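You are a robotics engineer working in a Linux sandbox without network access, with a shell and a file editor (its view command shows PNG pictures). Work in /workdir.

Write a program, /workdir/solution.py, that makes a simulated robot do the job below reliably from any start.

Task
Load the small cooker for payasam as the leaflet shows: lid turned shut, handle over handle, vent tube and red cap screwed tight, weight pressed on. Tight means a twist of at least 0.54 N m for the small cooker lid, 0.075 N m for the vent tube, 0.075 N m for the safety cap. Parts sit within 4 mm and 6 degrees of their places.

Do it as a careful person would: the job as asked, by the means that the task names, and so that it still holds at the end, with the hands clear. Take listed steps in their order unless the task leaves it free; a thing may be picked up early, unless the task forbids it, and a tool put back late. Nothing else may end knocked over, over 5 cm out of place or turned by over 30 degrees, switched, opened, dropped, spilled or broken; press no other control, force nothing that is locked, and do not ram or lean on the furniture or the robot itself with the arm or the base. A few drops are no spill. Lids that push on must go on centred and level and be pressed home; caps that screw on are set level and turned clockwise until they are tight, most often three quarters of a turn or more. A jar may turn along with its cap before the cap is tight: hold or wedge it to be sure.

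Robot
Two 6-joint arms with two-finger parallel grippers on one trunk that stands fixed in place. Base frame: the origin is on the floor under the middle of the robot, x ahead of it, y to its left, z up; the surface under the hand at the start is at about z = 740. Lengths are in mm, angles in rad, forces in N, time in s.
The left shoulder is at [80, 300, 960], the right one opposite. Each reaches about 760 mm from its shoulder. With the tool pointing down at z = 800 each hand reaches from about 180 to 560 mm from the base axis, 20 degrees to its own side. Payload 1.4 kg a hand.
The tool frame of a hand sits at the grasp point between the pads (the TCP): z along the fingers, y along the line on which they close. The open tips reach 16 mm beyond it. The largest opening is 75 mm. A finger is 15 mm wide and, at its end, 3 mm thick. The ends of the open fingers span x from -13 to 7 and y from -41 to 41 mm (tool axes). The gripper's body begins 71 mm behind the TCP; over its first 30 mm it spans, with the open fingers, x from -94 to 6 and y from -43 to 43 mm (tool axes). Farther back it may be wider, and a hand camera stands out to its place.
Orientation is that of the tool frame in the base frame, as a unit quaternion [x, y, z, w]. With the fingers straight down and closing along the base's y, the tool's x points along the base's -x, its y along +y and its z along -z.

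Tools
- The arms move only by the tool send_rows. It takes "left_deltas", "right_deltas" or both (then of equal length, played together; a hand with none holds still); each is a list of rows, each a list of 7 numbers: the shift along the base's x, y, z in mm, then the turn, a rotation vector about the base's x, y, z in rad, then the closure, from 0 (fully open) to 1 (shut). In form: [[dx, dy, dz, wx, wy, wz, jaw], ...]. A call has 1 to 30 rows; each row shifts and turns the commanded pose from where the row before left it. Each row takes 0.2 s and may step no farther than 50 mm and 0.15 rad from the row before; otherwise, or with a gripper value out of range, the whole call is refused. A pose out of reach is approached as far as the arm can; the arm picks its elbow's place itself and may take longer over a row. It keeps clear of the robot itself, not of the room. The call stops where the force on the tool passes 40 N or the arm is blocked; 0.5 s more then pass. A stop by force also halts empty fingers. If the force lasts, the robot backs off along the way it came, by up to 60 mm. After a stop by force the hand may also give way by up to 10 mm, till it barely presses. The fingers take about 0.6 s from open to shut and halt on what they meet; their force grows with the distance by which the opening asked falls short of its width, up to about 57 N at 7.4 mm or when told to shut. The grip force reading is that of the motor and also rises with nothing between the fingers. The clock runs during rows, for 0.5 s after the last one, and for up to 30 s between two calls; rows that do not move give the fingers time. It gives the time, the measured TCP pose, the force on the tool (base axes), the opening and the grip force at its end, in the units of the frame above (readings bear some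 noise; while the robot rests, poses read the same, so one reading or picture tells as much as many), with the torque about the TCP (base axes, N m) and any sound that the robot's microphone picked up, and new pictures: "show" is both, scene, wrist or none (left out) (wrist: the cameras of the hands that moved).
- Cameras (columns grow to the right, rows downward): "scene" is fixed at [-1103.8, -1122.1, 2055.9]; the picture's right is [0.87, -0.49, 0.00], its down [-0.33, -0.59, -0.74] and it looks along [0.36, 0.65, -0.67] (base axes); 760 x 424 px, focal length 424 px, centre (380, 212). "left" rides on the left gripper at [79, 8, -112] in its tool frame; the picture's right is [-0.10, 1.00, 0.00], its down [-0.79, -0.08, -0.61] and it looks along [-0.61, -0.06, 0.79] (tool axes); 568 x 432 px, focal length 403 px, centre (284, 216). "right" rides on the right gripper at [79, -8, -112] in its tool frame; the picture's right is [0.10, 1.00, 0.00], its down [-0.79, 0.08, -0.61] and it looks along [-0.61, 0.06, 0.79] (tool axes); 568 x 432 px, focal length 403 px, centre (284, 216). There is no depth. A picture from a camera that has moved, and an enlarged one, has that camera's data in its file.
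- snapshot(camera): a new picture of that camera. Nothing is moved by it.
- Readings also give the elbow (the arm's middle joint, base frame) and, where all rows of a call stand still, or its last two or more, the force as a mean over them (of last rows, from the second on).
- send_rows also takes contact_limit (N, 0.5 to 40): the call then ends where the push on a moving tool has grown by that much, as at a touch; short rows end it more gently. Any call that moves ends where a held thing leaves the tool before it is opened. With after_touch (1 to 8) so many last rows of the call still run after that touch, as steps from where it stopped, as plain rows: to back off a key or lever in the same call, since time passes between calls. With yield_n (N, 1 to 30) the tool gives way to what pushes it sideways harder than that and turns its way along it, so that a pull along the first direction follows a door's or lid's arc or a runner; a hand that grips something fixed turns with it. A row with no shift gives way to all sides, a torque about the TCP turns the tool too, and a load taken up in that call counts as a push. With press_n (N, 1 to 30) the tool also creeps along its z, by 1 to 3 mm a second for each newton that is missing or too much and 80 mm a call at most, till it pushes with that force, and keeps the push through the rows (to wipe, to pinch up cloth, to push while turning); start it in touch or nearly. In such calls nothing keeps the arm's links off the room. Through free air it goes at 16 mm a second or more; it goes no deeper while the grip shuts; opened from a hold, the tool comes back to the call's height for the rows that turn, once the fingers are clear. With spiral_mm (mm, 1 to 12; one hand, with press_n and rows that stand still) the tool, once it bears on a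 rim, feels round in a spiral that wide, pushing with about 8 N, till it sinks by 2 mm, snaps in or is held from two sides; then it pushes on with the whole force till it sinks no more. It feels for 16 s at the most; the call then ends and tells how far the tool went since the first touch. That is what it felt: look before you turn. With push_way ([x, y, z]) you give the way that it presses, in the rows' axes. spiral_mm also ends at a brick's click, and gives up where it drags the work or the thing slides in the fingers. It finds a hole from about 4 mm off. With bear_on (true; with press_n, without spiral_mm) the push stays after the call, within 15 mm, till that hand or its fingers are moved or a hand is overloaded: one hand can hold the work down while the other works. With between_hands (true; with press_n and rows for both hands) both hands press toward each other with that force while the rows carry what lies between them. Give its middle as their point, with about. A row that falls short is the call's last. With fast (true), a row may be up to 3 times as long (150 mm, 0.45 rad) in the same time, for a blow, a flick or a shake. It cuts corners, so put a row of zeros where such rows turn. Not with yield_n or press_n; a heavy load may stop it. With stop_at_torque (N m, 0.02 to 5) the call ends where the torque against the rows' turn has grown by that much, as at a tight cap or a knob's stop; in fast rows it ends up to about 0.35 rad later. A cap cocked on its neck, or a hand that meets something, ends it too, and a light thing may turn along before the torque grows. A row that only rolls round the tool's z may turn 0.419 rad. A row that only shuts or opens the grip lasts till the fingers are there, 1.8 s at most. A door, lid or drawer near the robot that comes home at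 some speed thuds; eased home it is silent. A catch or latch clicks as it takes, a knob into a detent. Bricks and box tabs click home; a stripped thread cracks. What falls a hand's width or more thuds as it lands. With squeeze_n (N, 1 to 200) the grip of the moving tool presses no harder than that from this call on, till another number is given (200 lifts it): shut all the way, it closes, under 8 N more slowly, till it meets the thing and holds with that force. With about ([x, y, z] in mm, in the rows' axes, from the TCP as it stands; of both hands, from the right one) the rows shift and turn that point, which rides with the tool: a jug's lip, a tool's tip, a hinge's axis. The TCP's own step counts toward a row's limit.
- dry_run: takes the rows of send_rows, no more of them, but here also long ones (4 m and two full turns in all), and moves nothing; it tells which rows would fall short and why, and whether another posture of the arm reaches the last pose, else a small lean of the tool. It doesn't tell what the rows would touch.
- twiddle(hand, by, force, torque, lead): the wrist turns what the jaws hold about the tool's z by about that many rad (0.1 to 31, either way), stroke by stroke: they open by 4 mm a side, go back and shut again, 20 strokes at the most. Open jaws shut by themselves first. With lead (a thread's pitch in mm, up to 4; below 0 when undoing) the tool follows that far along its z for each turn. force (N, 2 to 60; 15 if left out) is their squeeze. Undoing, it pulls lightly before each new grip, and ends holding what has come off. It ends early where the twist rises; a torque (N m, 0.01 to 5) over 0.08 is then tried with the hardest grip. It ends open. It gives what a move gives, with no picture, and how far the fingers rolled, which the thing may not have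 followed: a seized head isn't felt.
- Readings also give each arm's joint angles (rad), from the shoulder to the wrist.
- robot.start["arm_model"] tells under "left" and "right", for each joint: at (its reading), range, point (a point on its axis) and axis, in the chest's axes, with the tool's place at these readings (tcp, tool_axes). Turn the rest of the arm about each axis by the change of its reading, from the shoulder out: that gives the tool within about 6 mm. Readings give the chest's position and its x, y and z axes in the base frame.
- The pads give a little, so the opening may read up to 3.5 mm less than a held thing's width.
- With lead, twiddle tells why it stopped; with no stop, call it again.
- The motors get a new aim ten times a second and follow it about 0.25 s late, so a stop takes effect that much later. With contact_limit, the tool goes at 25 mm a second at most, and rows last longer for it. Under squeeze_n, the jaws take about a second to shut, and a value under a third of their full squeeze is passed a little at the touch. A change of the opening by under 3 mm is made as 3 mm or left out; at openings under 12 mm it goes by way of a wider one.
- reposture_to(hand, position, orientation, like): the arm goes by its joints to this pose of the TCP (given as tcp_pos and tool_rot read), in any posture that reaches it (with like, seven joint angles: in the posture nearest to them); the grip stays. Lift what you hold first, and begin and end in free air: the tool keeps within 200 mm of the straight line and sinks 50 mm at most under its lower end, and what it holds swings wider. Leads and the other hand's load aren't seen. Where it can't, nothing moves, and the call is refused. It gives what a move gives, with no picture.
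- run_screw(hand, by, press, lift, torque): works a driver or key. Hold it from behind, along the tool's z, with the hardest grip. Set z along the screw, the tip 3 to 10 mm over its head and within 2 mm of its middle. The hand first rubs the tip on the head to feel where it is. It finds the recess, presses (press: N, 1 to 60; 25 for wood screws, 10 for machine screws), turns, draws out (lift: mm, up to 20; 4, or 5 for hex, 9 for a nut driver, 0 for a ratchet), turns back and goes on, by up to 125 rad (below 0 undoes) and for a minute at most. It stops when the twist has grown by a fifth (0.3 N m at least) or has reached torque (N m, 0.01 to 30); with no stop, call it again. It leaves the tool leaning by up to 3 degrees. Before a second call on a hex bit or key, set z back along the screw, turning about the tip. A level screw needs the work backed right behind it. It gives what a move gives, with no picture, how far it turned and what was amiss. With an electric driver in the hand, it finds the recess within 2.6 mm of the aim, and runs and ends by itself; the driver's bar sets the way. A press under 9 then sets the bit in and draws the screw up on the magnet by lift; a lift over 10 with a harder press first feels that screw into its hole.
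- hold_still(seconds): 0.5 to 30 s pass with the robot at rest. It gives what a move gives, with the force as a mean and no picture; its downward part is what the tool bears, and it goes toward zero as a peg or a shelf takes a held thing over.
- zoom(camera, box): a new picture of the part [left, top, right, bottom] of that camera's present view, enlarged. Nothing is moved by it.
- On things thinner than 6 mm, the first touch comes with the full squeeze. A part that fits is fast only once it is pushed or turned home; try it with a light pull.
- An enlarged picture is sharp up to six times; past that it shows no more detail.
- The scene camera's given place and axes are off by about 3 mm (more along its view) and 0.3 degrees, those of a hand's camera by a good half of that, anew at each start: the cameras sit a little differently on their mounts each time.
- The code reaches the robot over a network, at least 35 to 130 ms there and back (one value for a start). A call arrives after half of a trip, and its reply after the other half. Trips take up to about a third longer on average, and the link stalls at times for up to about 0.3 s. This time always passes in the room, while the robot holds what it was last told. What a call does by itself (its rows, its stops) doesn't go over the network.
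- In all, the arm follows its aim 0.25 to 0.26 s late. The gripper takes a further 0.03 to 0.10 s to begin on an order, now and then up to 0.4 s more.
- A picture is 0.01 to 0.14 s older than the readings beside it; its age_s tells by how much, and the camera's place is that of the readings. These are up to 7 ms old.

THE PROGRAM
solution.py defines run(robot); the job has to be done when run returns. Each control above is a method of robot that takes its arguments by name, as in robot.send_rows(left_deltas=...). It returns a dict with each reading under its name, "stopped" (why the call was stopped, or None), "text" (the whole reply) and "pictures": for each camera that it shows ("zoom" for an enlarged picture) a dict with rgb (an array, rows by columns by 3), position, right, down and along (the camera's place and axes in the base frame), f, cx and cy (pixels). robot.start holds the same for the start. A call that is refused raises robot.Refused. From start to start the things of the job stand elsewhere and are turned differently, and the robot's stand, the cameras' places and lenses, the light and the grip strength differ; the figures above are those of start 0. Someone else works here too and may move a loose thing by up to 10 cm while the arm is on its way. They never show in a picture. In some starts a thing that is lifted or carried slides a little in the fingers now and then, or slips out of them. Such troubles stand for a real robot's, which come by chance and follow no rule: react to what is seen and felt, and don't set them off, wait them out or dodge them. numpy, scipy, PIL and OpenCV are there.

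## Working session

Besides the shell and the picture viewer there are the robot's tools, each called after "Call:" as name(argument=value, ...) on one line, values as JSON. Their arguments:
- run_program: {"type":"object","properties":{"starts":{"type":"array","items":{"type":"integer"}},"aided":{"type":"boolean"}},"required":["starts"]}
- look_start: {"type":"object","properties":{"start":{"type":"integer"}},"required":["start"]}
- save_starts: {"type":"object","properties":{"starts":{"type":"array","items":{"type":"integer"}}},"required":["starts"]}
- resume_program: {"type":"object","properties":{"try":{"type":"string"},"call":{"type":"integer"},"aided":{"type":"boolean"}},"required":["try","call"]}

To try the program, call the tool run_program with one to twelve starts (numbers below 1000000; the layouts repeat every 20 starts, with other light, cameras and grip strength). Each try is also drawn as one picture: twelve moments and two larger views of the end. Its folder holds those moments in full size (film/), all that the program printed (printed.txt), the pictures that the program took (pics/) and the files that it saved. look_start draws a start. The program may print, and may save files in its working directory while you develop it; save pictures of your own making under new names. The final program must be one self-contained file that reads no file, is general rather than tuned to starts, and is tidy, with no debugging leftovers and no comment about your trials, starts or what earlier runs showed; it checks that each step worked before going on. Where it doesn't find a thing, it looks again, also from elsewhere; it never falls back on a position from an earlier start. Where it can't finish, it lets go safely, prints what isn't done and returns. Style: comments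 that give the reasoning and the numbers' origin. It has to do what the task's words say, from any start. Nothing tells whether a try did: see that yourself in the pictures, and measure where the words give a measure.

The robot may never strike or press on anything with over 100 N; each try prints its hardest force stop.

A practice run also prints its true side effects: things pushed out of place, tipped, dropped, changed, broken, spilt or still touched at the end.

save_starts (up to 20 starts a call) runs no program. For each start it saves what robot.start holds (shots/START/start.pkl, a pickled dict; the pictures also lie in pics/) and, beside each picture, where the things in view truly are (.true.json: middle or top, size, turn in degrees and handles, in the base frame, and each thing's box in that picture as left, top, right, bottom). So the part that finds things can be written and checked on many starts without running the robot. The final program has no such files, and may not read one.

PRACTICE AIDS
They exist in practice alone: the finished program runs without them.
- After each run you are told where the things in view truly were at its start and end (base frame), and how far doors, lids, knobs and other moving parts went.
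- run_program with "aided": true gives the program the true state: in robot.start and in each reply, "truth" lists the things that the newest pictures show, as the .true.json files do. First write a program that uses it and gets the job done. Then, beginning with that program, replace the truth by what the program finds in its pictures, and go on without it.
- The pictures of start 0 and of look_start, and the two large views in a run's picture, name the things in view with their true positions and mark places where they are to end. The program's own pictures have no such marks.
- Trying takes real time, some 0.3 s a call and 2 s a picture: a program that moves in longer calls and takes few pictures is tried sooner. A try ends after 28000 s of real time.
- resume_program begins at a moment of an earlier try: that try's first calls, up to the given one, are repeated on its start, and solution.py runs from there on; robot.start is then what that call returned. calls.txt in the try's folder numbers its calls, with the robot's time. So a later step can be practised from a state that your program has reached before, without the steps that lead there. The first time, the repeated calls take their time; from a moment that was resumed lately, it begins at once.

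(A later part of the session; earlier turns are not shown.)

```bash
cd /workdir && cat src/80_steps.py src/90_run.py
```

```text
# ---------------------------------------------------------------- the job

class Layer:
    """How a round part goes into or onto the cooker.

    seat is the height of its underside there, over the cooker's, and within how far off its axis it may
    be left. The gripper's body fits into the pot only if the hand leans inward, and the part with it,
    by lean degrees. wall is where it is pinched: radius, top, depth and thickness. From there its far
    side droops by up to droop mm.
    """

    def __init__(self, seat, within, lean=0, wall=None, droop=0, drift=0):
        self.seat, self.within, self.lean, self.wall, self.drift = seat, within, lean, wall, drift
        self.rise = max(30, COOKER_RIM + 15 + droop - seat)

    def grasps(self, tilts, leans=(0,), **options):
        if self.wall:
            return pinches(*self.wall, tilts, leans, **options)
        return [Grasp(tilted(tilt, (0, 0, 20), 7), 19.0, cost=tilt / 200, **options) for tilt in tilts]  # by the knob


PAN_WALL = (53.3, 36, 10.5, 3)
LAYERS = {"grid": Layer(4, 1.8, 13, (58.5, 18, 7.5, 3), 15, 5), "dal pan": Layer(16, 1.8, 9, PAN_WALL, 5, 9),
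          "jaggery pan": Layer(47, 2.5, 3, PAN_WALL, 5), "pan cover": Layer(76.5, 2.5),
          "gasket": Layer(GASKET_SEAT, 2.5, 0, (77.5, 10.5, 5.5, 13), 20)}
LID_SEAT = 112.0
SWUNG = 6 * DEG         # the lid is pushed round till it is this far from shut, should the cooker stand still
SPANNED = 18 * DEG      # handles that far apart fit between the open fingers with 4 mm to spare on each side
HANDLE_WAY = 140 * DEG  # the cooker's handle points between the arms, where the left one can bring the lid


class Post:
    """What a small part goes onto: its place x along the lid, and the heights over the boss there of its tip
    and of the part's seat. beneath are the edges (radius, height) that still show under the part.
    waist is where the part is held when it lies.
    """

    def __init__(self, x, tip, seat, beneath, waist):
        self.x, self.tip, self.seat, self.beneath, self.waist = x, tip, seat, beneath, waist


POSTS = {"vent tube": Post(0, 9, 0, [(10.4, 0), (10.4, -2)], 9), "red cap": Post(OUTER_STUD, 9, 0, [(10.4, 0)], 8),
         "weight": Post(0, 32, 18, [(10, 13), (10, 0), (10.4, -2)], 14)}
TIPS = 2.5               # the fingertips end this high over a small part's underside


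def stroke(way):
    """The angle of a stroke along poses 5 degrees apart; the wrist rolls by little more than 200 degrees."""
    return np.clip(5 * len(way) - 5, 5, 200) * DEG


def strain(places):
    """How far the arms have to stretch to a cooker at the places. The right one needs more in hand, for the screws."""
    return np.maximum(norm((places - SHOULDER["left"])[..., :2]) - 100, norm((places - SHOULDER["right"])[..., :2]))


class Job:
    """The steps of the job. Each can be begun again after trouble, and returns only when it sees its work done."""

    def __init__(self, robot):
        self.rig = Rig(robot)
        self.table = Table(self.rig)
        self.handler = Handler(self.table)
        self.cooker, *self.layers, self.lid, self.vent, self.cap, self.weight = self.table.parts

    # ------------------------------------------------------------ the cooker's place

    def station(self):
        """The best place that the cooker can slide to between the trays."""
        table, cooker = self.table, self.cooker
        places = cooker.place + np.stack(grid_of(np.arange(-250, 101, 5.0), np.arange(-150, 151, 5.0), 0), 1)
        way = cooker.place + (places - cooker.place) * np.linspace(0.2, 1, 5)[:, None, None]
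        others = table.things(cooker, *table.loaded, *table.furniture)
        room = np.min([table.off_trays(way)] + [distance(thing.solids, thing.T, way + UP * 10) - 10 for thing in others], (0, 1))
        # The pot's radius is 78 mm. It stays wholly on the table, its handle clear of the robot.
        free = (room > min(88, table.off_trays(cooker.place))) & (inside(table.top, places) > 80) & (places[:, 0] > 335)
        places = np.vstack([places[free], cooker.place])
        return places[(strain(places) + 0.15 * norm(places - cooker.place)).argmin()]

    def draw_near(self):
        """Slides the cooker by its handle to where both arms can work on it, and gives a view of it there."""
        table, handler, cooker = self.table, self.handler, self.cooker
        for _ in range(4):
            view = table.locate(cooker)
            goal = pose(Rz(HANDLE_WAY), self.station())
            turned_well = self.lid in table.loaded or abs(wrap(cooker.yaw - HANDLE_WAY)) < 15 * DEG
            if turned_well and strain(cooker.place) < max(410, strain(goal[:3, 3]) + 30) and cooker.place[0] > 310:
                return view
            way = line(pose(Rz(cooker.yaw), cooker.place), goal, 8.0, 0.04)
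            others = table.things(cooker, *table.loaded)

            def ends(hand, grasp):
                """As far along the way as this hand and grasp get."""
                count = int(np.cumprod(merit(hand, (way @ grasp.G)[:, None], others, 5, opening=grasp.opening) > -np.inf).sum())
                return way[max(count, 1) - 1][None], 3 * (1 - count / len(way)) if count else np.inf

            plan = handler.plan(cooker, handle_grasps((115, 140, 165), 102 if self.lid in table.loaded else 92), ends, riders=table.loaded)
            if plan is None:
                raise Trouble("no hand can take the cooker's handle")
            end = plan.place @ inv(plan.grasp.G)
            handler.reach_for(plan)
            start = pose(Rz(cooker.yaw), cooker.place)
            stopped = plan.hand.follow(line(start, end, 8.0, 0.04) @ inv(start) @ plan.hand.tool)
            table.put(cooker, plan.hand.tool @ inv(plan.pick) @ start)
            table.put(cooker, pose(Rz(cooker.yaw), [*cooker.place[:2], TABLE]))
            plan.hand.open_to(plan.grasp.opening)
            handler.rise(plan.hand)
            if stopped:
                raise Trouble("the cooker would not slide")
        raise Trouble("the cooker does not come to a good place")

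    # ------------------------------------------------------------ grid, pans, cover and gasket

    def aim(self, part):
        """Where a layer's underside belongs. It nests in the layer below, so it goes halfway to that one's axis."""
        aim = self.cooker.place + UP * LAYERS[part.name].seat
        index = self.layers.index(part)
        return aim + (0.5 * (self.layers[index - 1].place - aim) * [1, 1, 0] if 0 < index < 4 else 0)

    def put_in(self, part):
        """Takes a layer from the table to its seat."""
        handler, layer = self.handler, LAYERS[part.name]

        def seats(hand, grasp):
            side = np.sign(grasp.G[1, 3])
            return pose(p=self.aim(part)) @ SPIN @ turned(at(), [side * layer.lean * DEG, 0, 0], np.array([0, -side * 50.0, 0])), 0.0

        plan = handler.plan(part, layer.grasps((0, 10, 15, 20, 25, 30)), seats, layer.rise, need=-1)
        if plan is None:
            return handler.bring_closer(part, layer.grasps((0, 15, 30, 38, 45)))
        hand = plan.hand
        handler.fetch(plan)
        handler.peek(hand, raised(plan.place, layer.rise))
        # The part droops from the pinch. It is let go as its low edge touches, and then falls flat.
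        hanging = plan.place @ inv(plan.G)
        slope = hanging[:3, 2] * [1, 1, 0]
        lands = hanging[:3, 3] + layer.drift * slope - UP * (part.radius - 6) * norm(slope)
        goal = shifted(plan.place, self.aim(part) - lands)
        handler.carry(hand, raised(goal, layer.rise))
        hand.settle(raised(goal, layer.rise), 1.0, 2)
        handler.set_down(goal)
        part.T = pose(p=self.aim(part))
        handler.rise(hand, layer.rise + 10)

    def inspect(self, part, view):
        """Notes a layer's pose in a view into the cooker, and tells whether it is there at all."""
        guess = pose(p=self.cooker.place + UP * LAYERS[part.name].seat)
        top = UP * part.circles[0][1]
        found = fit(part.shape, [view], guess, (4, 4, 2), (2, 2, 0), apply(guess, top), hidden_by([self.cooker]))
        there = borne_out(found) and (not part.face or face_of(view, apply(found.T, top - UP * 6)) == part.face)
        if there and part is self.table.gasket:
            lugs = fit(lugs_shape, [view], self.cooker.T, (3, 3, 0.3), (0, 0, 1), hidden=hidden_by([Thing("gasket", part.solids, found.T)]))
            self.table.put(self.cooker, pose(Rz(self.cooker.yaw), [*lugs.place[:2], TABLE]))
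        if there:
            part.T = found.T
        return there

    def nudge(self, part):
        """Slides a layer that sits off its place there, holding it lightly.

        The hand does not get down to the grid's wall, so the grid is dragged with the shut fingers' tips.
        """
        handler, layer = self.handler, LAYERS[part.name]
        way = (self.aim(part) - part.place) * [1, 1, 0]
        if part.face == "holed":
            grasps = [Grasp(tilted(tilt, (x, 0, 11), 0), 0, 0, cost=abs(x) / 100) for x, tilt in zip(*grid_of((-30, -15, 0, 15, 30), (10, 18, 26)))]
        else:
            grasps = layer.grasps((0, 15, 25), (0, 6, 12, 18), spare=10, squeeze=10)
        plan = handler.plan(part, grasps, None, layer.rise, need=-1)
        if plan is None:
            raise Trouble(f"the {part.name} sits off its place and no hand can get at it")
        hand, relative = plan.hand, plan.pick[:3, 3] - self.cooker.place
        self.table.park(self.rig.other(hand))
        hand.open_to(plan.grasp.opening)
        handler.peek(hand, raised(plan.pick, layer.rise))
        plan.pick = pose(plan.pick[:3, :3], self.cooker.place + relative)
        handler.carry(hand, raised(plan.pick, layer.rise))
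        hand.settle(raised(plan.pick, layer.rise), 1.0, 2)
        if plan.grasp.width:
            handler.failed.append(plan.pick)
            handler.close_on(plan)
            hand.slide(way)
            hand.open_to(hand.width + 7)
        else:
            lower(hand, plan.pick)
            hand.slide(way, press_n=3, push_way=[0, 0, -1])
        handler.rise(hand, layer.rise + 10)

    def load(self, part):
        """Gets a layer into its place. The longer that takes, the nearer to the task's 4 mm it is let be."""
        nudges = 0
        for _ in range(8):
            if not self.inspect(part, self.draw_near()):
                self.table.locate(part)
                self.put_in(part)
                continue
            off = norm((part.place - self.aim(part))[:2])
            level = angle_between(part.T[:3, 2], UP) < 3 * DEG
            if level and off < min(3.5, LAYERS[part.name].within + 0.5 * nudges):
                self.table.loaded.append(part)
                return
            self.nudge(part)
            nudges += 1
        raise Trouble(f"the {part.name} does not come to sit right")

    # ------------------------------------------------------------ the lid

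    def lid_seat(self, turn):
        return pose(Rz(self.cooker.yaw + turn), self.cooker.place + UP * LID_SEAT)

    def see_lid(self):
        """Looks whether the lid lies on the cooker, and if so notes how both are turned. Tells whether it is seated."""
        table, cooker, lid = self.table, self.cooker, self.lid
        view, was_on = table.look_over(cooker), lid in table.loaded
        for _ in range(2):
            guess = lid.T if was_on else self.lid_seat(ARROW)
            found = fit(lid.shape, [view], guess, (5, 5, 4), (3, 3, 5), apply(guess, UP * LID_EDGE))
            if borne_out(found, handle=True) or not was_on:
                break
            view = table.locate(lid)
        if not borne_out(found, handle=True):
            table.loaded = [part for part in table.loaded if part is not lid]
            return False
        if not was_on:
            table.loaded.append(lid)
        seated = angle_between(found.T[:3, 2], UP) < 2.0 * DEG and found.place[2] < TABLE + LID_SEAT + 4.5
        if seated:  # the lid's skirt centres it on the cooker
            table.put(cooker, pose(Rz(cooker.yaw), [*found.place[:2], TABLE]))
        lid.T = self.lid_seat(bearing(found.T[:3, 0]) - cooker.yaw) if seated else found.T
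        return seated

    @property
    def apart(self):
        """How far the lid has yet to turn."""
        return wrap(self.lid.yaw - self.cooker.yaw)

    def see_handles(self, hand):
        """Notes how lid and cooker are turned, as a hand over their handles sees it."""
        view, cooker, lid = hand.look(), self.cooker, self.lid
        if not self.table.measure(lid, view):
            raise Trouble("the cooker is not where it was")
        shape, hidden, on_top = lambda eye: handle_outline(eye, 84, 85, 100), hidden_by([lid]), lid.T

        def score(T):
            points, tangents = seen_edges(shape, view, T, hidden)
            return view.agreement(points, tangents, 1.0).sum() if len(points) else 0

        guess = max(pose(Rz(lid.yaw + np.arange(-42, 12, 0.7) * DEG), cooker.place), key=score)
        found = fit(shape, [view], guess, (0.7, 0.7, 1.5), (0, 0, 0.7), hidden=hidden)
        # Where the cooker's handle does not show, it is under the lid's.
        shows = found.support > FOUND and found.count > 12
        self.table.put(cooker, pose(Rz(bearing(apply(found.T, [130, 0, 0]) - cooker.place) if shows else lid.yaw), cooker.place))
        lid.T = on_top

    def put_lid_on(self):
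        """Sets the lid on level with its arrow over the cooker's handle, where its lugs pass the cooker's."""
        table, handler, lid = self.table, self.handler, self.lid
        if lid not in table.loaded:
            self.draw_near()
            table.locate(lid)
        plan = handler.plan(lid, handle_grasps((112, 125), 10), lambda hand, grasp: (self.lid_seat(ARROW)[None], 0.0), 40)
        if plan is None:
            return handler.bring_closer(lid, handle_grasps((112, 135), 10), HANDLE_WAY + ARROW)
        table.loaded = [part for part in table.loaded if part is not lid]
        handler.fetch(plan)
        handler.peek(plan.hand, raised(plan.place, 60))
        goal = self.lid_seat(ARROW) @ plan.G
        handler.carry(plan.hand, raised(goal, 35))
        plan.hand.settle(raised(goal, 35), 1.0, 2)
        handler.set_down(goal, 14)
        lid.T = self.lid_seat(ARROW)
        handler.rise(plan.hand)

    def over_handles(self, plan, height):
        if plan is None:
            raise Trouble("no hand can reach the handles")
        self.table.park(self.rig.other(plan.hand))
        plan.hand.open_to(FULL_OPENING)
        self.table.go(plan.hand, raised(plan.pick, height))
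        self.see_handles(plan.hand)
        return plan.hand

    def swing_lid(self):
        """Pushes the lid's handle round till the cooker turns along. Loose fingers can't tilt the lid, as a grip could."""
        lid = self.lid
        plan = self.handler.plan(lid, handle_grasps((140, 160), 13), lambda hand, grasp: (self.lid_seat(SWUNG)[None], 0.0))
        hand = self.over_handles(plan, HOVER)
        if self.apart < SPANNED:
            return
        hand.open_to(plan.grasp.opening)
        if lower(hand, lid.T @ plan.grasp.G) > 4:
            raise Trouble("the fingers don't get round the lid's handle")
        hand.open_to(34)
        hand.follow(line(lid.T, self.lid_seat(SWUNG), turn=0.025) @ plan.grasp.G)
        lid.T = self.lid_seat(SWUNG + 3 * DEG)
        hand.open_to(FULL_OPENING)
        self.handler.rise(hand)
        self.see_handles(hand)

    def tighten_lid(self):
        """Squeezes the two handles into line, and then the lid against its stop. Tells whether it met that.

        For the second squeeze the fingers lean by 12 degrees, so that one bears on the lid's handle alone and
        the other on the cooker's. 8 N at 112 mm from the axis is a twist of 0.9 N m, well over what is asked.
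        """
        table, cooker, lid, hinge = self.table, self.cooker, self.lid, UP * 107
        grasps = [Grasp(pose(Rz(turn), hinge + [x, 0, 0]) @ tilted(tilt, (0, 0, 0), 20), 30, 45, cost=(x + abs(tilt) / 3) / 30)
                  for x, turn, tilt in zip(*grid_of((112, 118, 125, 135), (0, np.pi), (-30, -15, 0, 15, 30, 40)))]
        leaning = turned(at(), [12 * DEG, 0, 0], hinge)
        both = Part("handles", cooker.solids, cooker.shape, cooker.circles)
        both.T = pose(Rz(cooker.yaw + self.apart / 2), cooker.place)
        plan = self.handler.plan(both, grasps, lambda hand, grasp: ((both.T @ leaning)[None], 0.0), 60, riders=[cooker, *table.loaded])
        hand = self.over_handles(plan, 65)
        if self.apart > SPANNED + 2 * DEG:
            return False
        between = pose(Rz(cooker.yaw + self.apart / 2), cooker.place)
        if lower(hand, between @ plan.grasp.G) > 5:
            raise Trouble("the fingers don't get round both handles")
        in_line = hand.grip(16)
        hand.open_to(54)
        hand.move(between @ leaning @ plan.grasp.G, 5)
        hand.settle(between @ leaning @ plan.grasp.G, 1.0, 2)
        at_stop = hand.grip(8)
        hand.open_to(FULL_OPENING)
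        hand.move(between @ plan.grasp.G, 5)
        table.put(cooker, between)
        lid.T = self.lid_seat(0)
        self.handler.rise(hand, 65)
        self.see_handles(hand)
        # The handles are 30 mm wide. Slanted across both they measure 36 mm, or 32 if the lid slid on.
        return in_line < 34 and 33 < at_stop < 41 and abs(self.apart) < 4 * DEG

    def close_lid(self):
        for _ in range(10):
            if not self.see_lid():
                self.put_lid_on()
            elif self.apart > SPANNED:
                self.swing_lid()
            elif self.tighten_lid():
                return
        raise Trouble("the lid does not turn shut")

    # ------------------------------------------------------------ vent tube, cap and weight

    def seat(self, part):
        post = POSTS[part.name]
        return apply(self.lid.T, [post.x, 0, BOSS_TOP + post.seat])

    def sweep(self, hand, part, grasp):
        """The longest run of tool poses, 5 degrees apart and clockwise, that hold a part on its post with a grasp."""
        seat = self.seat(part)
        poses = pose(Rz(bearing(seat - SHOULDER[hand.side]) - np.arange(-130, 131, 5) * DEG), seat) @ grasp.G
        good = (hand.margin(raised(poses, 5)) > 0.07) & (clearance(hand, poses, self.table.things(part), 38) > -1.5)
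        run = max((k[good[k]] for k in np.split(np.arange(len(good)), np.nonzero(~good)[0])), key=len)
        # It has to begin where the hand can come down from above.
        return poses[run[np.cumsum(hand.margin(raised(poses[run], HOVER)) > 0.04) > 0]]

    def post_shape(self, part):
        """The shape of what a part goes onto, with its origin on the boss."""
        return self.vent.shape if part is self.weight else STUD

    def on_post(self, part, view):
        """How far over its seat a small part sits on its post, or None if it is not there. Notes its place.

        That height is read off the edges that show beneath the part, which takes a view from aslant.
        """
        post, seat = POSTS[part.name], self.seat(part)
        close = view.hand.zoom(seat + UP * (part.height - post.seat) / 2, 36)
        found = fit(part.shape, [close], pose(p=seat + UP * 2), (2.5, 2.5, 3), (3, 3, 0), grain=0.25)
        bare = fit(self.post_shape(part), [close], pose(p=seat - UP * post.seat), (2.5, 2.5, 2), grain=0.25)
        if not borne_out(found) or found.support < bare.support:
            return None
        self.table.put(self.lid, shifted(self.lid.T, (found.place - seat) * [0.7, 0.7, 0]))
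        part.T = pose(p=self.seat(part))
        edges = np.concatenate([ring(radius, z - post.seat, 1.0) for radius, z in post.beneath])
        edges = edges[edges[:, 0, :2] @ unit((close.eye - seat)[:2]) > 4]
        seated, _ = best_of(edges, raised(found.T, -np.arange(0, post.tip / 2, 0.25)[:, None]), [close], 0.1)
        return found.place[2] - seated[2, 3]

    def slip_on(self, part):
        """Takes an upright part and slips it over its post. Gives the plan by which it is still held, or None."""
        table, handler, post = self.table, self.handler, POSTS[part.name]

        def starts(hand, grasp):
            """A screw is set on with the wrist wound back. The tool is tilted only where it would not reach otherwise."""
            poses = self.sweep(hand, part, grasp)
            to_go = np.arange(len(poses), 0, -1) * 5 * DEG
            if len(poses) < 12:
                return at()[None], np.inf
            return poses @ inv(grasp.G), 0.0 if part is self.weight else 0.3 * np.maximum(220 * DEG - to_go, 0)

        plan = handler.plan(part, top_grasps(part, TIPS, (0, 10, 20, 30)), starts, need=-2)
        if plan is None:
            return handler.bring_closer(part, top_grasps(part, TIPS, (0, 15, 30, 42)))
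        hand, hover = plan.hand, UP * (post.tip - post.seat + 2.5 * part.radius)  # from there the post's tip shows
        yaw = (plan.place @ inv(plan.grasp.G))[:3, :3]
        handler.fetch(plan)
        handler.carry(hand, shifted(plan.place, hover))
        for phase in range(4):
            hand.settle(pose(yaw, self.seat(part) + hover) @ plan.grasp.G, 1.0, 2)
            if not table.measure(self.lid, hand.look()):
                raise Trouble("the cooker is not where it was")
            close = hand.zoom(self.seat(part) + 0.75 * hover, 32)
            handler.regard(close)
            found = fit(self.post_shape(part), [close], pose(p=self.seat(part) - UP * post.seat),
                        (2, 2, 0.3), hidden=hidden_by([part]), grain=0.25)
            if not borne_out(found):
                raise Trouble(f"the place for the {part.name} does not show")
            upright = swing(part.T[:3, 2], UP) @ part.T[:3, :3]
            over = pose(upright, found.place + UP * (post.tip + 2)) @ plan.G
            # The hole leaves 1 mm of play and lets the part sink 5 mm; failing that, it is sought round about.
            for offset in (np.zeros(3), *(1.5 * heading(np.arange(3) * 2.1 + phase))):
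                lower(hand, shifted(over, offset))
                hand.settle(shifted(over, offset), 0.6, 3)
                hand.sink(7)
                if hand.tool[2, 3] < over[2, 3] - 4.6:
                    handler.check_grip()
                    return plan
                hand.sink(-10)
        raise Trouble(f"the {part.name} does not find its place")

    def bring(self, part):
        """Gets a small part from wherever it lies onto its post. Gives the plan by which it is still held."""
        for _ in range(6):
            self.table.locate(part)
            if part.T[2, 2] < 0.9:
                self.handler.stand_up(part, POSTS[part.name].waist)
                continue
            plan = self.slip_on(part)
            if plan:
                return plan
        raise Trouble(f"the {part.name} can't be brought to its place")

    def twist(self, hand, part, angle):
        """Turns the hand clockwise about the part's post, lets go and rolls back."""
        start, count = hand.tool, int(angle / (8 * DEG)) + 1
        way = [turned(start, -UP * angle * k / count, self.seat(part)) for k in range(1, count + 1)]
        hand.follow([*way, way[-1]], stop_at_torque=0.45)
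        torque = hand.read("ft_torque")[2]
        hand.open_to(2 * part.radius + 18)
        done = int(norm(gap(start, hand.tool)[1]) / angle * count) if angle < np.pi else count
        hand.follow([*way[:done][::-2], start, start])
        return torque

    def reach_round(self, part):
        """Puts the open fingers round a part that is on its post. Gives the hand and its grasp."""
        table = self.table
        options = [(hand, grasp) for hand in self.rig.hands for grasp in top_grasps(part, TIPS, (0, 10, 20, 30))]
        hand, grasp = max(options, key=lambda option: len(self.sweep(option[0], part, option[1])) - 30 * option[1].cost)
        if len(self.sweep(hand, part, grasp)) < 12:
            raise Trouble(f"no hand can reach the {part.name}")
        table.park(self.rig.other(hand))
        hand.open_to(2 * part.radius + 18)
        table.go(hand, raised(self.sweep(hand, part, grasp)[0], HOVER))
        if not table.measure(self.lid, hand.look()) or lower(hand, raised(self.sweep(hand, part, grasp)[0], 3)) > 4:
            raise Trouble(f"the fingers don't get round the {part.name}")
        return hand, grasp

    def start_thread(self, part):
        """Brings a part to its stud and gives it a first stroke, pressing lightly. Gives the hand and its grasp."""
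        plan = self.bring(part)
        hand, way = plan.hand, self.sweep(plan.hand, part, plan.grasp)
        self.handler.held = self.table.carried = None
        part.T = pose(p=self.seat(part))
        hand.sink(2)
        self.twist(hand, part, stroke(way[np.abs(way - hand.tool)[:, :3, :3].sum((1, 2)).argmin():]))
        hand.sink(-2)
        return hand, plan.grasp

    def wind(self, part, hand, grasp):
        """Screws a part down till it sinks no more, and ends with a short stroke in a hard grip.

        A stroke takes it down by 0.7 mm. Held with 8 N, it slips in the fingers once it is on its seat.
        """
        before = np.inf
        for count in range(16):
            height = self.on_post(part, hand.look())
            if height is None:
                raise Trouble(f"the {part.name} is no longer on its stud")
            down, before = before - 0.4 < height < 1.5, height
            way = raised(self.sweep(hand, part, grasp), min(height, 4))
            hand.settle(way[0], 0.8, 3)
            if abs(hand.grip(200 if down else 8 if count < 8 else 12) - 2 * part.radius) > 4:
                raise Trouble(f"the fingers did not close on the {part.name} as they should")
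            if height > 3.5:  # the thread has not caught yet
                hand.sink(2)
            self.twist(hand, part, 40 * DEG if down else stroke(way))
            if down:
                self.table.put(self.lid, turned(self.lid.T, -UP * 18 * DEG, part.place))
                return self.handler.rise(hand, 60)
        raise Trouble(f"the {part.name} does not screw down")

    def screw_on(self, part):
        """Screws the vent tube or the cap on.

        It is tight when it has turned the whole cooker along: that takes 0.25 N m or more, three times what is asked.
        """
        for _ in range(4):
            there = self.on_post(part, self.draw_near()) is not None
            yaw = self.lid.yaw
            self.wind(part, *(self.reach_round(part) if there else self.start_thread(part)))
            if self.on_post(part, self.table.locate(self.lid)) is not None and wrap(yaw - self.lid.yaw) > 6 * DEG:
                self.table.loaded.append(part)
                return
        raise Trouble(f"the {part.name} does not get tight")

    def press_on(self, part):
        """Presses the weight onto the vent tube. Such a fit takes up to 25 N."""
        for _ in range(3):
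            there = self.on_post(part, self.draw_near()) is not None
            hand = self.reach_round(part)[0] if there else self.bring(part).hand
            self.handler.held = self.table.carried = None
            part.T = pose(p=self.seat(part))
            hand.grip()
            hand.send(hand.rest(15), press_n=28, push_way=[0, 0, -1])
            hand.sink(-4)
            hand.open_to(2 * part.radius + 18)
            height = self.on_post(part, hand.look())
            self.handler.rise(hand, 60)
            if height is not None and height < 1.5:
                self.table.loaded.append(part)
                return
        raise Trouble("the weight does not go home")


# ---------------------------------------------------------------- the run

def attempt(job, step, *arguments):
    """Does a step. After trouble it lets go and begins the step again, which starts with a fresh look."""
    for tries_left in range(5, -1, -1):
        try:
            return step(*arguments)
        except (Trouble, job.rig.robot.Refused) as trouble:
            print(f"Trouble: {trouble}.")
            job.handler.let_go()
            if not tries_left:
                raise


def run(robot):
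    job = Job(robot)
    steps = [("find the parts", job.table.survey),
             *((f"put the {part.name} in place", job.load, part) for part in job.layers),
             ("turn the lid shut", job.close_lid),
             ("screw on the vent tube", job.screw_on, job.vent),
             ("screw on the red cap", job.screw_on, job.cap),
             ("press on the weight", job.press_on, job.weight),
             ("take the hands clear", job.table.park, *job.rig.hands)]
    try:
        while steps:
            attempt(job, *steps[0][1:])
            steps.pop(0)
        print("Done.")
    except (Trouble, robot.Refused):
        print("Not done: " + "; ".join(step[0] for step in steps) + ".")
```

```bash
cd /workdir && cat src/10_geom.py src/20_arm.py src/50_parts.py
```

```text
import cv2
import numpy as np
from numpy.linalg import inv
from scipy.optimize import least_squares
from scipy.spatial.transform import Rotation

DEG = np.pi / 180
UP = np.array([0.0, 0.0, 1.0])
DOWN = np.diag([-1.0, 1.0, -1.0])  # fingers down, closing along y, camera toward the robot
TABLE = 740.0                      # given by the task
TRAY_FLOOR = 744.0


class Trouble(Exception):
    """A step did not come off; the caller may look again and retry."""


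# ---------------------------------------------------------------- geometry

def rot(vector):
    """Rotation matrix of a rotation vector (Rodrigues' formula)."""
    return cv2.Rodrigues(np.asarray(vector, float).reshape(3, 1))[0]


def rotvec(R):
    return Rotation.from_matrix(R).as_rotvec()


def axis_turn(axis, a):
    a = np.asarray(a, float)
    i, j = (axis + 1) % 3, (axis + 2) % 3
    R = np.zeros(a.shape + (3, 3))
    R[..., axis, axis] = 1
    R[..., i, i] = R[..., j, j] = np.cos(a)
    R[..., j, i], R[..., i, j] = np.sin(a), -np.sin(a)
    return R


def Rx(a):
    return axis_turn(0, a)


def Ry(a):
    return axis_turn(1, a)


def Rz(a):
    return axis_turn(2, a)


def pose(R=np.eye(3), p=(0, 0, 0)):
    """A 4 x 4 pose. Like most functions here it also takes whole stacks."""
    T = np.zeros(np.broadcast_shapes(np.shape(R)[:-2], np.shape(p)[:-1]) + (4, 4))
    T[..., :3, :3], T[..., :3, 3], T[..., 3, 3] = R, p, 1
    return T


def at(x=0.0, y=0.0, z=0.0):
    return pose(p=(x, y, z))


def apply(T, points):
    origin = T[:3, 3] if T.ndim == 2 else T[..., None, :3, 3]
    return np.asarray(points, float) @ T[..., :3, :3].swapaxes(-1, -2) + origin


def shifted(T, by):
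    return pose(T[..., :3, :3], T[..., :3, 3] + by)


def raised(T, height):
    return shifted(T, UP * height)


def turned(T, vector, about):
    """T turned by a rotation vector about a point."""
    R = rot(vector)
    return pose(R @ T[:3, :3], about + R @ (T[:3, 3] - about))


def norm(v):
    return np.linalg.norm(v, axis=-1)


def unit(v):
    v = np.asarray(v, float)
    return v / np.maximum(norm(v), 1e-9)[..., None]


def wrap(a):
    return (a + np.pi) % (2 * np.pi) - np.pi


def heading(a):
    """Level unit vector(s) at the angle(s) a."""
    a = np.asarray(a, float)
    return np.stack([np.cos(a), np.sin(a), np.zeros_like(a)], -1)


def bearing(v):
    return np.arctan2(v[..., 1], v[..., 0])


def angle_between(a, b):
    return np.arccos(np.clip((unit(a) * unit(b)).sum(-1), -1, 1))


def swing(a, b):
    """The shortest rotation that takes direction a to direction b."""
    return rot(unit(np.cross(a, b)) * angle_between(a, b))


def gap(A, B):
    """Shift and rotation vector that lead from pose A to pose B."""
    return B[:3, 3] - A[:3, 3], rotvec(B[:3, :3] @ A[:3, :3].T)


def line(A, B, step=30.0, turn=0.1):
    """Poses along the straight way from A (left out) to B."""
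    d, w = gap(A, B)
    n = int(max(norm(d) / step, norm(w) / turn)) + 1
    share = np.arange(1, n + 1)[:, None] / n
    return pose(Rotation.from_rotvec(w * share).as_matrix() @ A[:3, :3], A[:3, 3] + d * share)


def grid_of(*ranges):
    """All combinations of the values in the ranges, one array for each range."""
    return [values.ravel() for values in np.meshgrid(*ranges, indexing="ij")]


# ---------------------------------------------------------------- the arms

# Link lengths and joint ranges as robot.start["arm_model"] gives them. The six angles are
# counted alike for both arms: yaw, shoulder, elbow, wrist pitch, wrist swing, roll.
SHOULDER = {"left": np.array([60.0, 300.0, 960.0]), "right": np.array([60.0, -300.0, 960.0])}
UPPER_ARM, FOREARM, WRIST, ELBOW_ZERO = 264.0, 252.3, 73.9, 0.240
WRIST_IN_TOOL = np.array([-44.0, 0.0, -166.4])
Q_MIN = np.array([-2.58, -1.535, 0.035, -1.535, -1.535, -2.059])
Q_MAX = np.array([2.58, 2.059, 3.054, 1.535, 1.535, 2.059])
FULL_OPENING = 75.0


def links(side, q):
    """Places of the elbow, the wrist's pitch joint and the wrist's centre."""
    yaw, shoulder, elbow, wrist = np.moveaxis(q[..., :4, None], -2, 0)
    out = heading(yaw[..., 0])
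    points = [SHOULDER[side] + 20 * out]
    for length, lean in (UPPER_ARM, shoulder), (FOREARM, shoulder + elbow - ELBOW_ZERO), (WRIST, shoulder + elbow + wrist):
        points.append(points[-1] + length * (np.sin(lean) * out + np.cos(lean) * UP))
    return points[1:]


def forward(side, q):
    """Tool pose at the joint angles q."""
    R = Rz(q[..., 0]) @ Ry(q[..., 1:4].sum(-1) - np.pi) @ Rx(q[..., 4]) @ Rz(q[..., 5]) @ DOWN
    return pose(R, links(side, q)[2] - R @ WRIST_IN_TOOL)


def inverse(side, T):
    """Joint angles for a tool pose. Beyond the reach the elbow angle comes out negative."""
    wrist = T[..., :3, :3] @ WRIST_IN_TOOL + T[..., :3, 3] - SHOULDER[side]
    yaw = bearing(wrist)
    M = Rz(-yaw) @ T[..., :3, :3]
    side_swing = np.arcsin(np.clip(M[..., 1, 2], -1, 1))
    pitch = np.arctan2(-M[..., 0, 2], -M[..., 2, 2])
    roll = bearing((Rx(-side_swing) @ Ry(-pitch) @ M @ DOWN)[..., 0])
    out = norm(wrist[..., :2]) + WRIST * np.sin(pitch) - 20
    up = wrist[..., 2] + WRIST * np.cos(pitch)
    cosine = (out ** 2 + up ** 2 - UPPER_ARM ** 2 - FOREARM ** 2) / (2 * UPPER_ARM * FOREARM)
    bend = np.arccos(np.clip(cosine, -1, 1))
    shoulder = np.arctan2(out, up) - np.arctan2(FOREARM * np.sin(bend), UPPER_ARM + FOREARM * np.cos(bend))
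    elbow = bend + ELBOW_ZERO
    return np.stack([yaw, shoulder, np.where(cosine < 0.99, elbow, -cosine),
                     pitch + np.pi - shoulder - elbow, side_swing, roll], -1)


def sag(q):
    """How far shoulder and wrist give under the arm's own weight (fitted to camera poses)."""
    give, pitch = np.zeros_like(q), np.sin(q[..., 1:4].sum(-1))
    reach = UPPER_ARM * np.sin(q[..., 1]) + FOREARM * np.sin(q[..., 1] + q[..., 2] - ELBOW_ZERO) + WRIST * pitch
    give[..., 1], give[..., 3], give[..., 4] = 0.67 * reach / 400, 0.84 * pitch, -0.76 * np.sin(q[..., 4])
    return give * DEG


def camera_mount(side):
    """The hand camera's nominal pose in the tool frame (from the task's figures)."""
    s = 1 if side == "left" else -1
    u, _, v = np.linalg.svd([[-0.097 * s, -0.7872, -0.609], [0.9953, -0.077 * s, -0.0595 * s],
                             [0, -0.6118, 0.791]])
    return pose(u @ v, [79, 8 * s, -112.3])


class Hand:
    """One arm. Its callers deal in true poses; the errors of the readings are undone here."""

    def __init__(self, rig, side):
        self.rig, self.side = rig, side
        self.offsets = np.zeros(6)   # true joint angles less those read
        self.stand = np.eye(4)       # how the whole arm is tilted and shifted against its readings
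        self.drift = 0.0             # the share of that in height which was found after the calibration
        self.mount = camera_mount(side)
        self.jaw = 0.0
        self.whole = None            # the newest picture that is not enlarged

    def read(self, name):
        return np.array(self.rig.reply[f"{self.side}_{name}"], float)

    @property
    def width(self):
        return float(self.read("gripper_width"))

    @property
    def force(self):
        return self.read("contact_force")

    @property
    def read_pose(self):
        return pose(Rotation.from_quat(self.read("tool_rot")).as_matrix(), self.read("tcp_pos"))

    @property
    def joints(self):
        return inverse(self.side, self.read_pose)

    @property
    def tool(self):
        return self.tool_at(self.joints)

    def tool_at(self, q):
        return self.stand @ forward(self.side, q + self.offsets + sag(q))

    def correct_height(self, error):
        """Takes note that the tool is that much lower than reckoned. In all that is never over 7 mm."""
        change = np.clip(self.drift - error, -7, 7) - self.drift
        self.drift, self.stand = self.drift + change, raised(self.stand, change)

    def joints_for(self, T):
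        q = inverse(self.side, inv(self.stand) @ T) - self.offsets
        return q - sag(q)

    def margin(self, T):
        """Least distance (rad) of a joint from its stop at the pose T; negative if out of reach.

        A nearly straight elbow is as bad as a stop, so 125 mm of reach in hand count as one radian.
        """
        q = self.joints_for(T)
        in_hand = (UPPER_ARM + FOREARM) * (1 - np.cos((q[..., 2] - ELBOW_ZERO) / 2))
        return np.minimum(np.minimum(q - Q_MIN, Q_MAX - q).min(-1), in_hand / 125)

    def rows(self, path):
        """Rows that lead from the present readings through the true poses of path.

        They add to the robot's last aim, so each call makes up for what friction left over from the one before.
        """
        rows, last = [], self.read_pose
        for T in path:
            for step in line(last, forward(self.side, self.joints_for(T)), 48.0, 0.145):
                rows.append([*np.concatenate(gap(last, step)).tolist(), self.jaw])
                last = step
        return rows

    def send(self, rows, **options):
        """Plays rows; gives the reason why they were cut short, or None."""
        for k in range(0, len(rows), 30):
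            reply = self.rig.call("send_rows", **{self.side + "_deltas": rows[k:k + 30]}, **options)
            if reply["stopped"] or "out of reach" in reply["text"]:
                return reply["stopped"] or "out of reach"
        return None

    def rest(self, rows=1):
        return [[0.0] * 6 + [self.jaw]] * rows

    def follow(self, path, **options):
        return self.send(self.rows(path), **options)

    def move(self, T, step=30.0, **options):
        """A straight move. A last row at rest lets the lagging arm arrive before it is read."""
        return self.follow([*line(self.tool, T, step), T], **options)

    def settle(self, T, within=0.6, tries=3):
        """Friction leaves the arm a millimetre or two off its aim: nudge it until it reads right."""
        for _ in range(tries):
            d, w = gap(self.tool, T)
            if norm(d) < within and norm(w) < within * DEG:
                break
            self.move(T)
        return norm(gap(self.tool, T)[0])

    def sink(self, depth):
        """Lowers the aim by depth, whatever is in the way, and gives how far the tool has followed."""
        before, count = self.tool[2, 3], int(abs(depth) / 2) + 1
        self.send([[0, 0, -depth / count, 0, 0, 0, self.jaw]] * count + self.rest())
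        return before - self.tool[2, 3]

    def slide(self, way, **options):
        """Shifts the aim by a short way, and by the millimetre that friction holds the tool back.

        Correcting this by the readings would wind the soft arm up, and it would then overshoot.
        """
        self.send(self.rest(3) + [[*((way + unit(way)) / 4).tolist(), 0, 0, 0, self.jaw]] * 4 + self.rest(2), **options)

    def open_to(self, width):
        self.jaw = float(np.clip(1 - width / FULL_OPENING, 0, 1))
        self.send(self.rest())

    def grip(self, force=200):
        self.jaw = 1.0
        self.send(self.rest(3), squeeze_n=force)
        return self.width

    def look(self):
        """A picture after a row at rest, so that the arm has stopped creeping and the readings go with it."""
        self.send(self.rest(), show="wrist")
        self.whole = self.rig.reply["pictures"][self.side]
        return View(self, self.whole)

    def zoom(self, centre, radius):
        """An enlarged view of a ball in space; six times is as far as the detail goes."""
        local = apply(inv(self.tool @ self.mount), centre)
        whole = self.whole
        rows, columns = whole["rgb"].shape[:2]
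        half = np.clip(whole["f"] * radius / local[2], rows / 12, rows / 2) * np.array([columns / rows, 1])
        middle = np.clip(whole["f"] * local[:2] / local[2] + [whole["cx"], whole["cy"]], half, [columns, rows] - half)
        box = [int(round(v)) for v in (*(middle - half), *(middle + half))]
        return View(self, self.rig.robot.zoom(camera=self.side, box=box)["pictures"]["zoom"])


class Rig:
    """The robot with its newest readings."""

    def __init__(self, robot):
        self.robot, self.reply = robot, robot.start
        self.left, self.right = Hand(self, "left"), Hand(self, "right")
        self.hands = (self.left, self.right)

    def call(self, control, **arguments):
        self.reply = getattr(self.robot, control)(**arguments)
        return self.reply

    def other(self, hand):
        return self.right if hand is self.left else self.left


# ---------------------------------------------------------------- the parts
# All sizes were measured in calibrated pictures of the parts. Handles point along a part's own x.

COOKER_BORE, COOKER_RIM, GASKET_SEAT = 75.0, 122.0, 116.0
LID_EDGE, STUD_TOP, BOSS_TOP, OUTER_STUD = 17.7, 50.0, 41.0, -52.0
ARROW = 30 * DEG  # the lid's arrow lies this far clockwise of its handle


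def handle_outline(eye, root, bottom, top, rounding=3.5):
    """The outline of a handle: a waisted bar with rounded corners."""
    x = np.arange(root + 4, 180, 3.0)
    half = np.interp(x, (root, 130, 180), (15.0, 11.0, 13.0))
    sides = []
    for s in (1, -1):
        outward = unit(s * np.array([0, eye[2] - top, s * 12 - eye[1]]))
        height = top - rounding if outward[2] > 0 else bottom + rounding
        points = np.stack([x, s * (half - rounding), np.full(len(x), height)], 1) + rounding * outward
        sides.append(np.stack([points, unit(np.gradient(points, axis=0))], 1))
    return np.concatenate(sides)


def without_handle(shape):
    def body(eye):
        edges = shape(eye)
        return edges[norm(edges[:, 0, :2]) < 94]
    return body


def lugs_shape(eye):
    """What shows of the cooker round the gasket: six lugs and the handle."""
    lugs = ring(89, COOKER_RIM, 2.5)
    return np.concatenate([lugs[np.abs(bearing(lugs[:, 0]) / DEG % 60 - 30) < 8.5], handle_outline(eye, 78, 85, 100)])


def cooker_shape(eye):
    flange = ring(86.5, COOKER_RIM, 4.0)
    return np.concatenate([ring(COOKER_BORE, COOKER_RIM, 4.0), flange[np.abs(bearing(flange[:, 0]) / DEG % 60 - 30) > 11.5], lugs_shape(eye)])


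def lid_shape(eye):
    arrow = apply(pose(Rz(-ARROW)), [[92.4, 0, 17.7], [81, 6.9, 20.8], [81, -6.9, 20.8], [92.4, 0, 17.7]])
    return np.concatenate([ring(93.2, LID_EDGE, 4.0), handle_outline(eye, 94, 3, 17), polyline(arrow, 1.5),
                           *(ring(10.4, BOSS_TOP, 2.0, (x, 0)) for x in (0, OUTER_STUD))])


def rims(*circles):
    """The shape made of circles (radius, z, side) round the axis.

    With side 0 a circle shows all round; with 1 only where its outside faces the eye, with -1 where its inside does.
    """
    rings = [ring(radius, z, 3.0) for radius, z, _ in circles]
    edges, sides = np.concatenate(rings), np.repeat([side for *_, side in circles], [len(points) for points in rings])
    outward = unit(edges[:, 0] * [1, 1, 0])
    return lambda eye: edges[sides * (unit(eye - edges[:, 0]) * outward).sum(1) >= 0]


HOLES = np.concatenate([ring(3.2, 12, 1.0, radius * heading(2 * np.pi * k / count)[:2])[::3]
                        for radius, count in ((12, 6), (27, 12), (42, 18)) for k in range(count)])


def lathe(profile, creases):
    """The shape of a solid turned part: the outline of its profile (radius, z) and the circles at its creases."""
    radii, heights = np.array(profile, float).T
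    sharp = [ring(radius, z, 1.2) for radius, z in creases]
    faces = np.diff([(0, heights[0]), *profile, (0, heights[-1])], axis=0)
    soft = [(ring(*corner, 1.2), faces[k:k + 2]) for k, corner in enumerate(profile) if corner not in creases]
    circles = np.concatenate([circle for circle, _ in soft])
    normals = np.concatenate([unit(circle[:, :1] * [1, 1, 0]) * pair[:, 1:] - UP * pair[:, :1] for circle, pair in soft])
    z = np.arange(heights[0] + 0.4, heights[-1], 0.8)
    r = np.interp(z, heights, radii)
    slope = (np.interp(z + 0.01, heights, radii) - r) / 0.01

    def shape(eye):
        # A soft corner shows only where one of its two faces is turned away.
        edges = [*sharp, circles[(normals * (eye - circles[:, :1])).sum(2).prod(1) < 0]]
        # The outline runs where the surface's normal is square to the line of sight.
        cosine = (r + slope * (eye[2] - z)) / max(norm(eye[:2]), 1e-6)
        on = np.abs(cosine) < 0.98
        for s in (1, -1):
            out = heading(bearing(eye) + s * np.arccos(cosine[on]))
            edges.append(np.stack([out * r[on, None] + UP * z[on, None], unit(out * slope[on, None] + UP)], 1))
        edges = np.concatenate(edges)
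        ray = edges[:, :1] + unit(eye - edges[:, :1]) * np.geomspace(0.6, 40, 24)[:, None]
        inside = norm(ray[..., :2]) < np.interp(ray[..., 2], heights, radii, -1, -1) - 0.15
        return edges[~inside.any(1)]
    return shape


STUD = lathe([(10.4, -2), (10.4, 0), (3.9, 0.01), (3.9, 7), (2.95, 9)], [(10.4, 0), (3.9, 0.01), (2.95, 9)])


class Part(Thing):
    """A thing of the job. circles are the rims (radius, z) by which a large part is told from above."""

    def __init__(self, name, solids, shape, circles=(), face=None):
        super().__init__(name, solids)
        self.shape, self.circles, self.face = shape, circles, face
        self.height, self.radius = self.corners[:, 2].max(), solids[0].outer
        self.small, self.handled = not circles, self.corners[:, 0].max() > 100

    @property
    def middle(self):
        return apply(self.T, UP * (self.height / 2 if self.small else self.circles[0][1]))

    @property
    def body(self):
        """The part without its handles."""
        return Thing(self.name, [solid for solid in self.solids if isinstance(solid, Ring)], self.T)


def make_parts():
    def pan(name, face):
        return Part(name, [Ring(52, 54.5, 5, 36), Ring(0, 54, 0, 24)], rims((53.7, 36, 0), (51.2, 36, 0), (54.2, 5, 1)),
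                    [(53.7, 36), (51.2, 36)], face)

    def stud(x):
        return [Ring(0, 10, 0, BOSS_TOP, x), Ring(0, 4, 0, STUD_TOP, x)]

    return (
        Part("cooker", [Ring(COOKER_BORE, 89, 118, COOKER_RIM), Ring(COOKER_BORE, 78, 0, COOKER_RIM), Ring(0, 78, 0, 4),
                        Box((78, 190), (-15, 15), (85, 100)), Box((-105, -78), (-25, 25), (85, 102))],
             cooker_shape, [(COOKER_BORE, COOKER_RIM), (87, COOKER_RIM)]),
        Part("grid", [Ring(57, 60, 9, 18), Ring(0, 60, 9, 12), Ring(0, 52, 0, 9)],
             rims((60, 18, 0), (57, 18, 0), (60, 9, 1), (57, 12, -1)), [(60, 18), (57, 18)], "holed"),
        pan("dal pan", "yellow"),
        pan("jaggery pan", "brown"),
        Part("pan cover", [Ring(0, 56, 0, 10), Ring(0, 30, 0, 12), Ring(0, 10, 12, 26)],
             rims((56.3, 9, 0), (9.9, 23.6, 0)), [(56.3, 9)], face="plain"),
        Part("gasket", [Ring(70, 85, 5, 10.5), Ring(70, 73, 0, 5)],
             rims((85, 10.5, -1), (85, 6, 1), (70, 10.5, 1), (70.2, 0, -1)), [(85, 10.5), (70, 10.5)]),
        Part("lid", [Ring(0, 93, 0, 18), Ring(0, 75, 0, 28), Ring(0, 45, 0, 36), *stud(0), *stud(OUTER_STUD),
                     Box((93, 190), (-15, 15), (3, 17))], lid_shape, [(93, LID_EDGE)], "plain"),
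        Part("vent tube", [Ring(0, 10, 0, 13), Ring(0, 7, 13, 18), Ring(0, 4, 18, 32)],
             lathe([(10, 0), (10, 13), (7, 15), (7, 18), (4, 18.9), (4, 30.4), (2.75, 32)],
                   [(10, 0), (5, 0), (10, 13), (7, 15), (7, 18), (2.75, 32), (1.3, 32)])),
        Part("red cap", [Ring(0, 10, 0, 15)], lathe([(10, 0), (10, 12.5), (9, 15)], [(10, 0), (9, 15)]), face="red"),
        Part("weight", [Ring(0, 12.5, 0, 21), Ring(0, 11.4, 21, 35)],
             lathe([(12.45, 0), (12.45, 19.4), (11.1, 20.95), (6.3, 21), (11.35, 25.9), (11.35, 32), (10.8, 34), (8.8, 34.9)],
                   [(12.45, 0), (11.1, 20.95)])))
```

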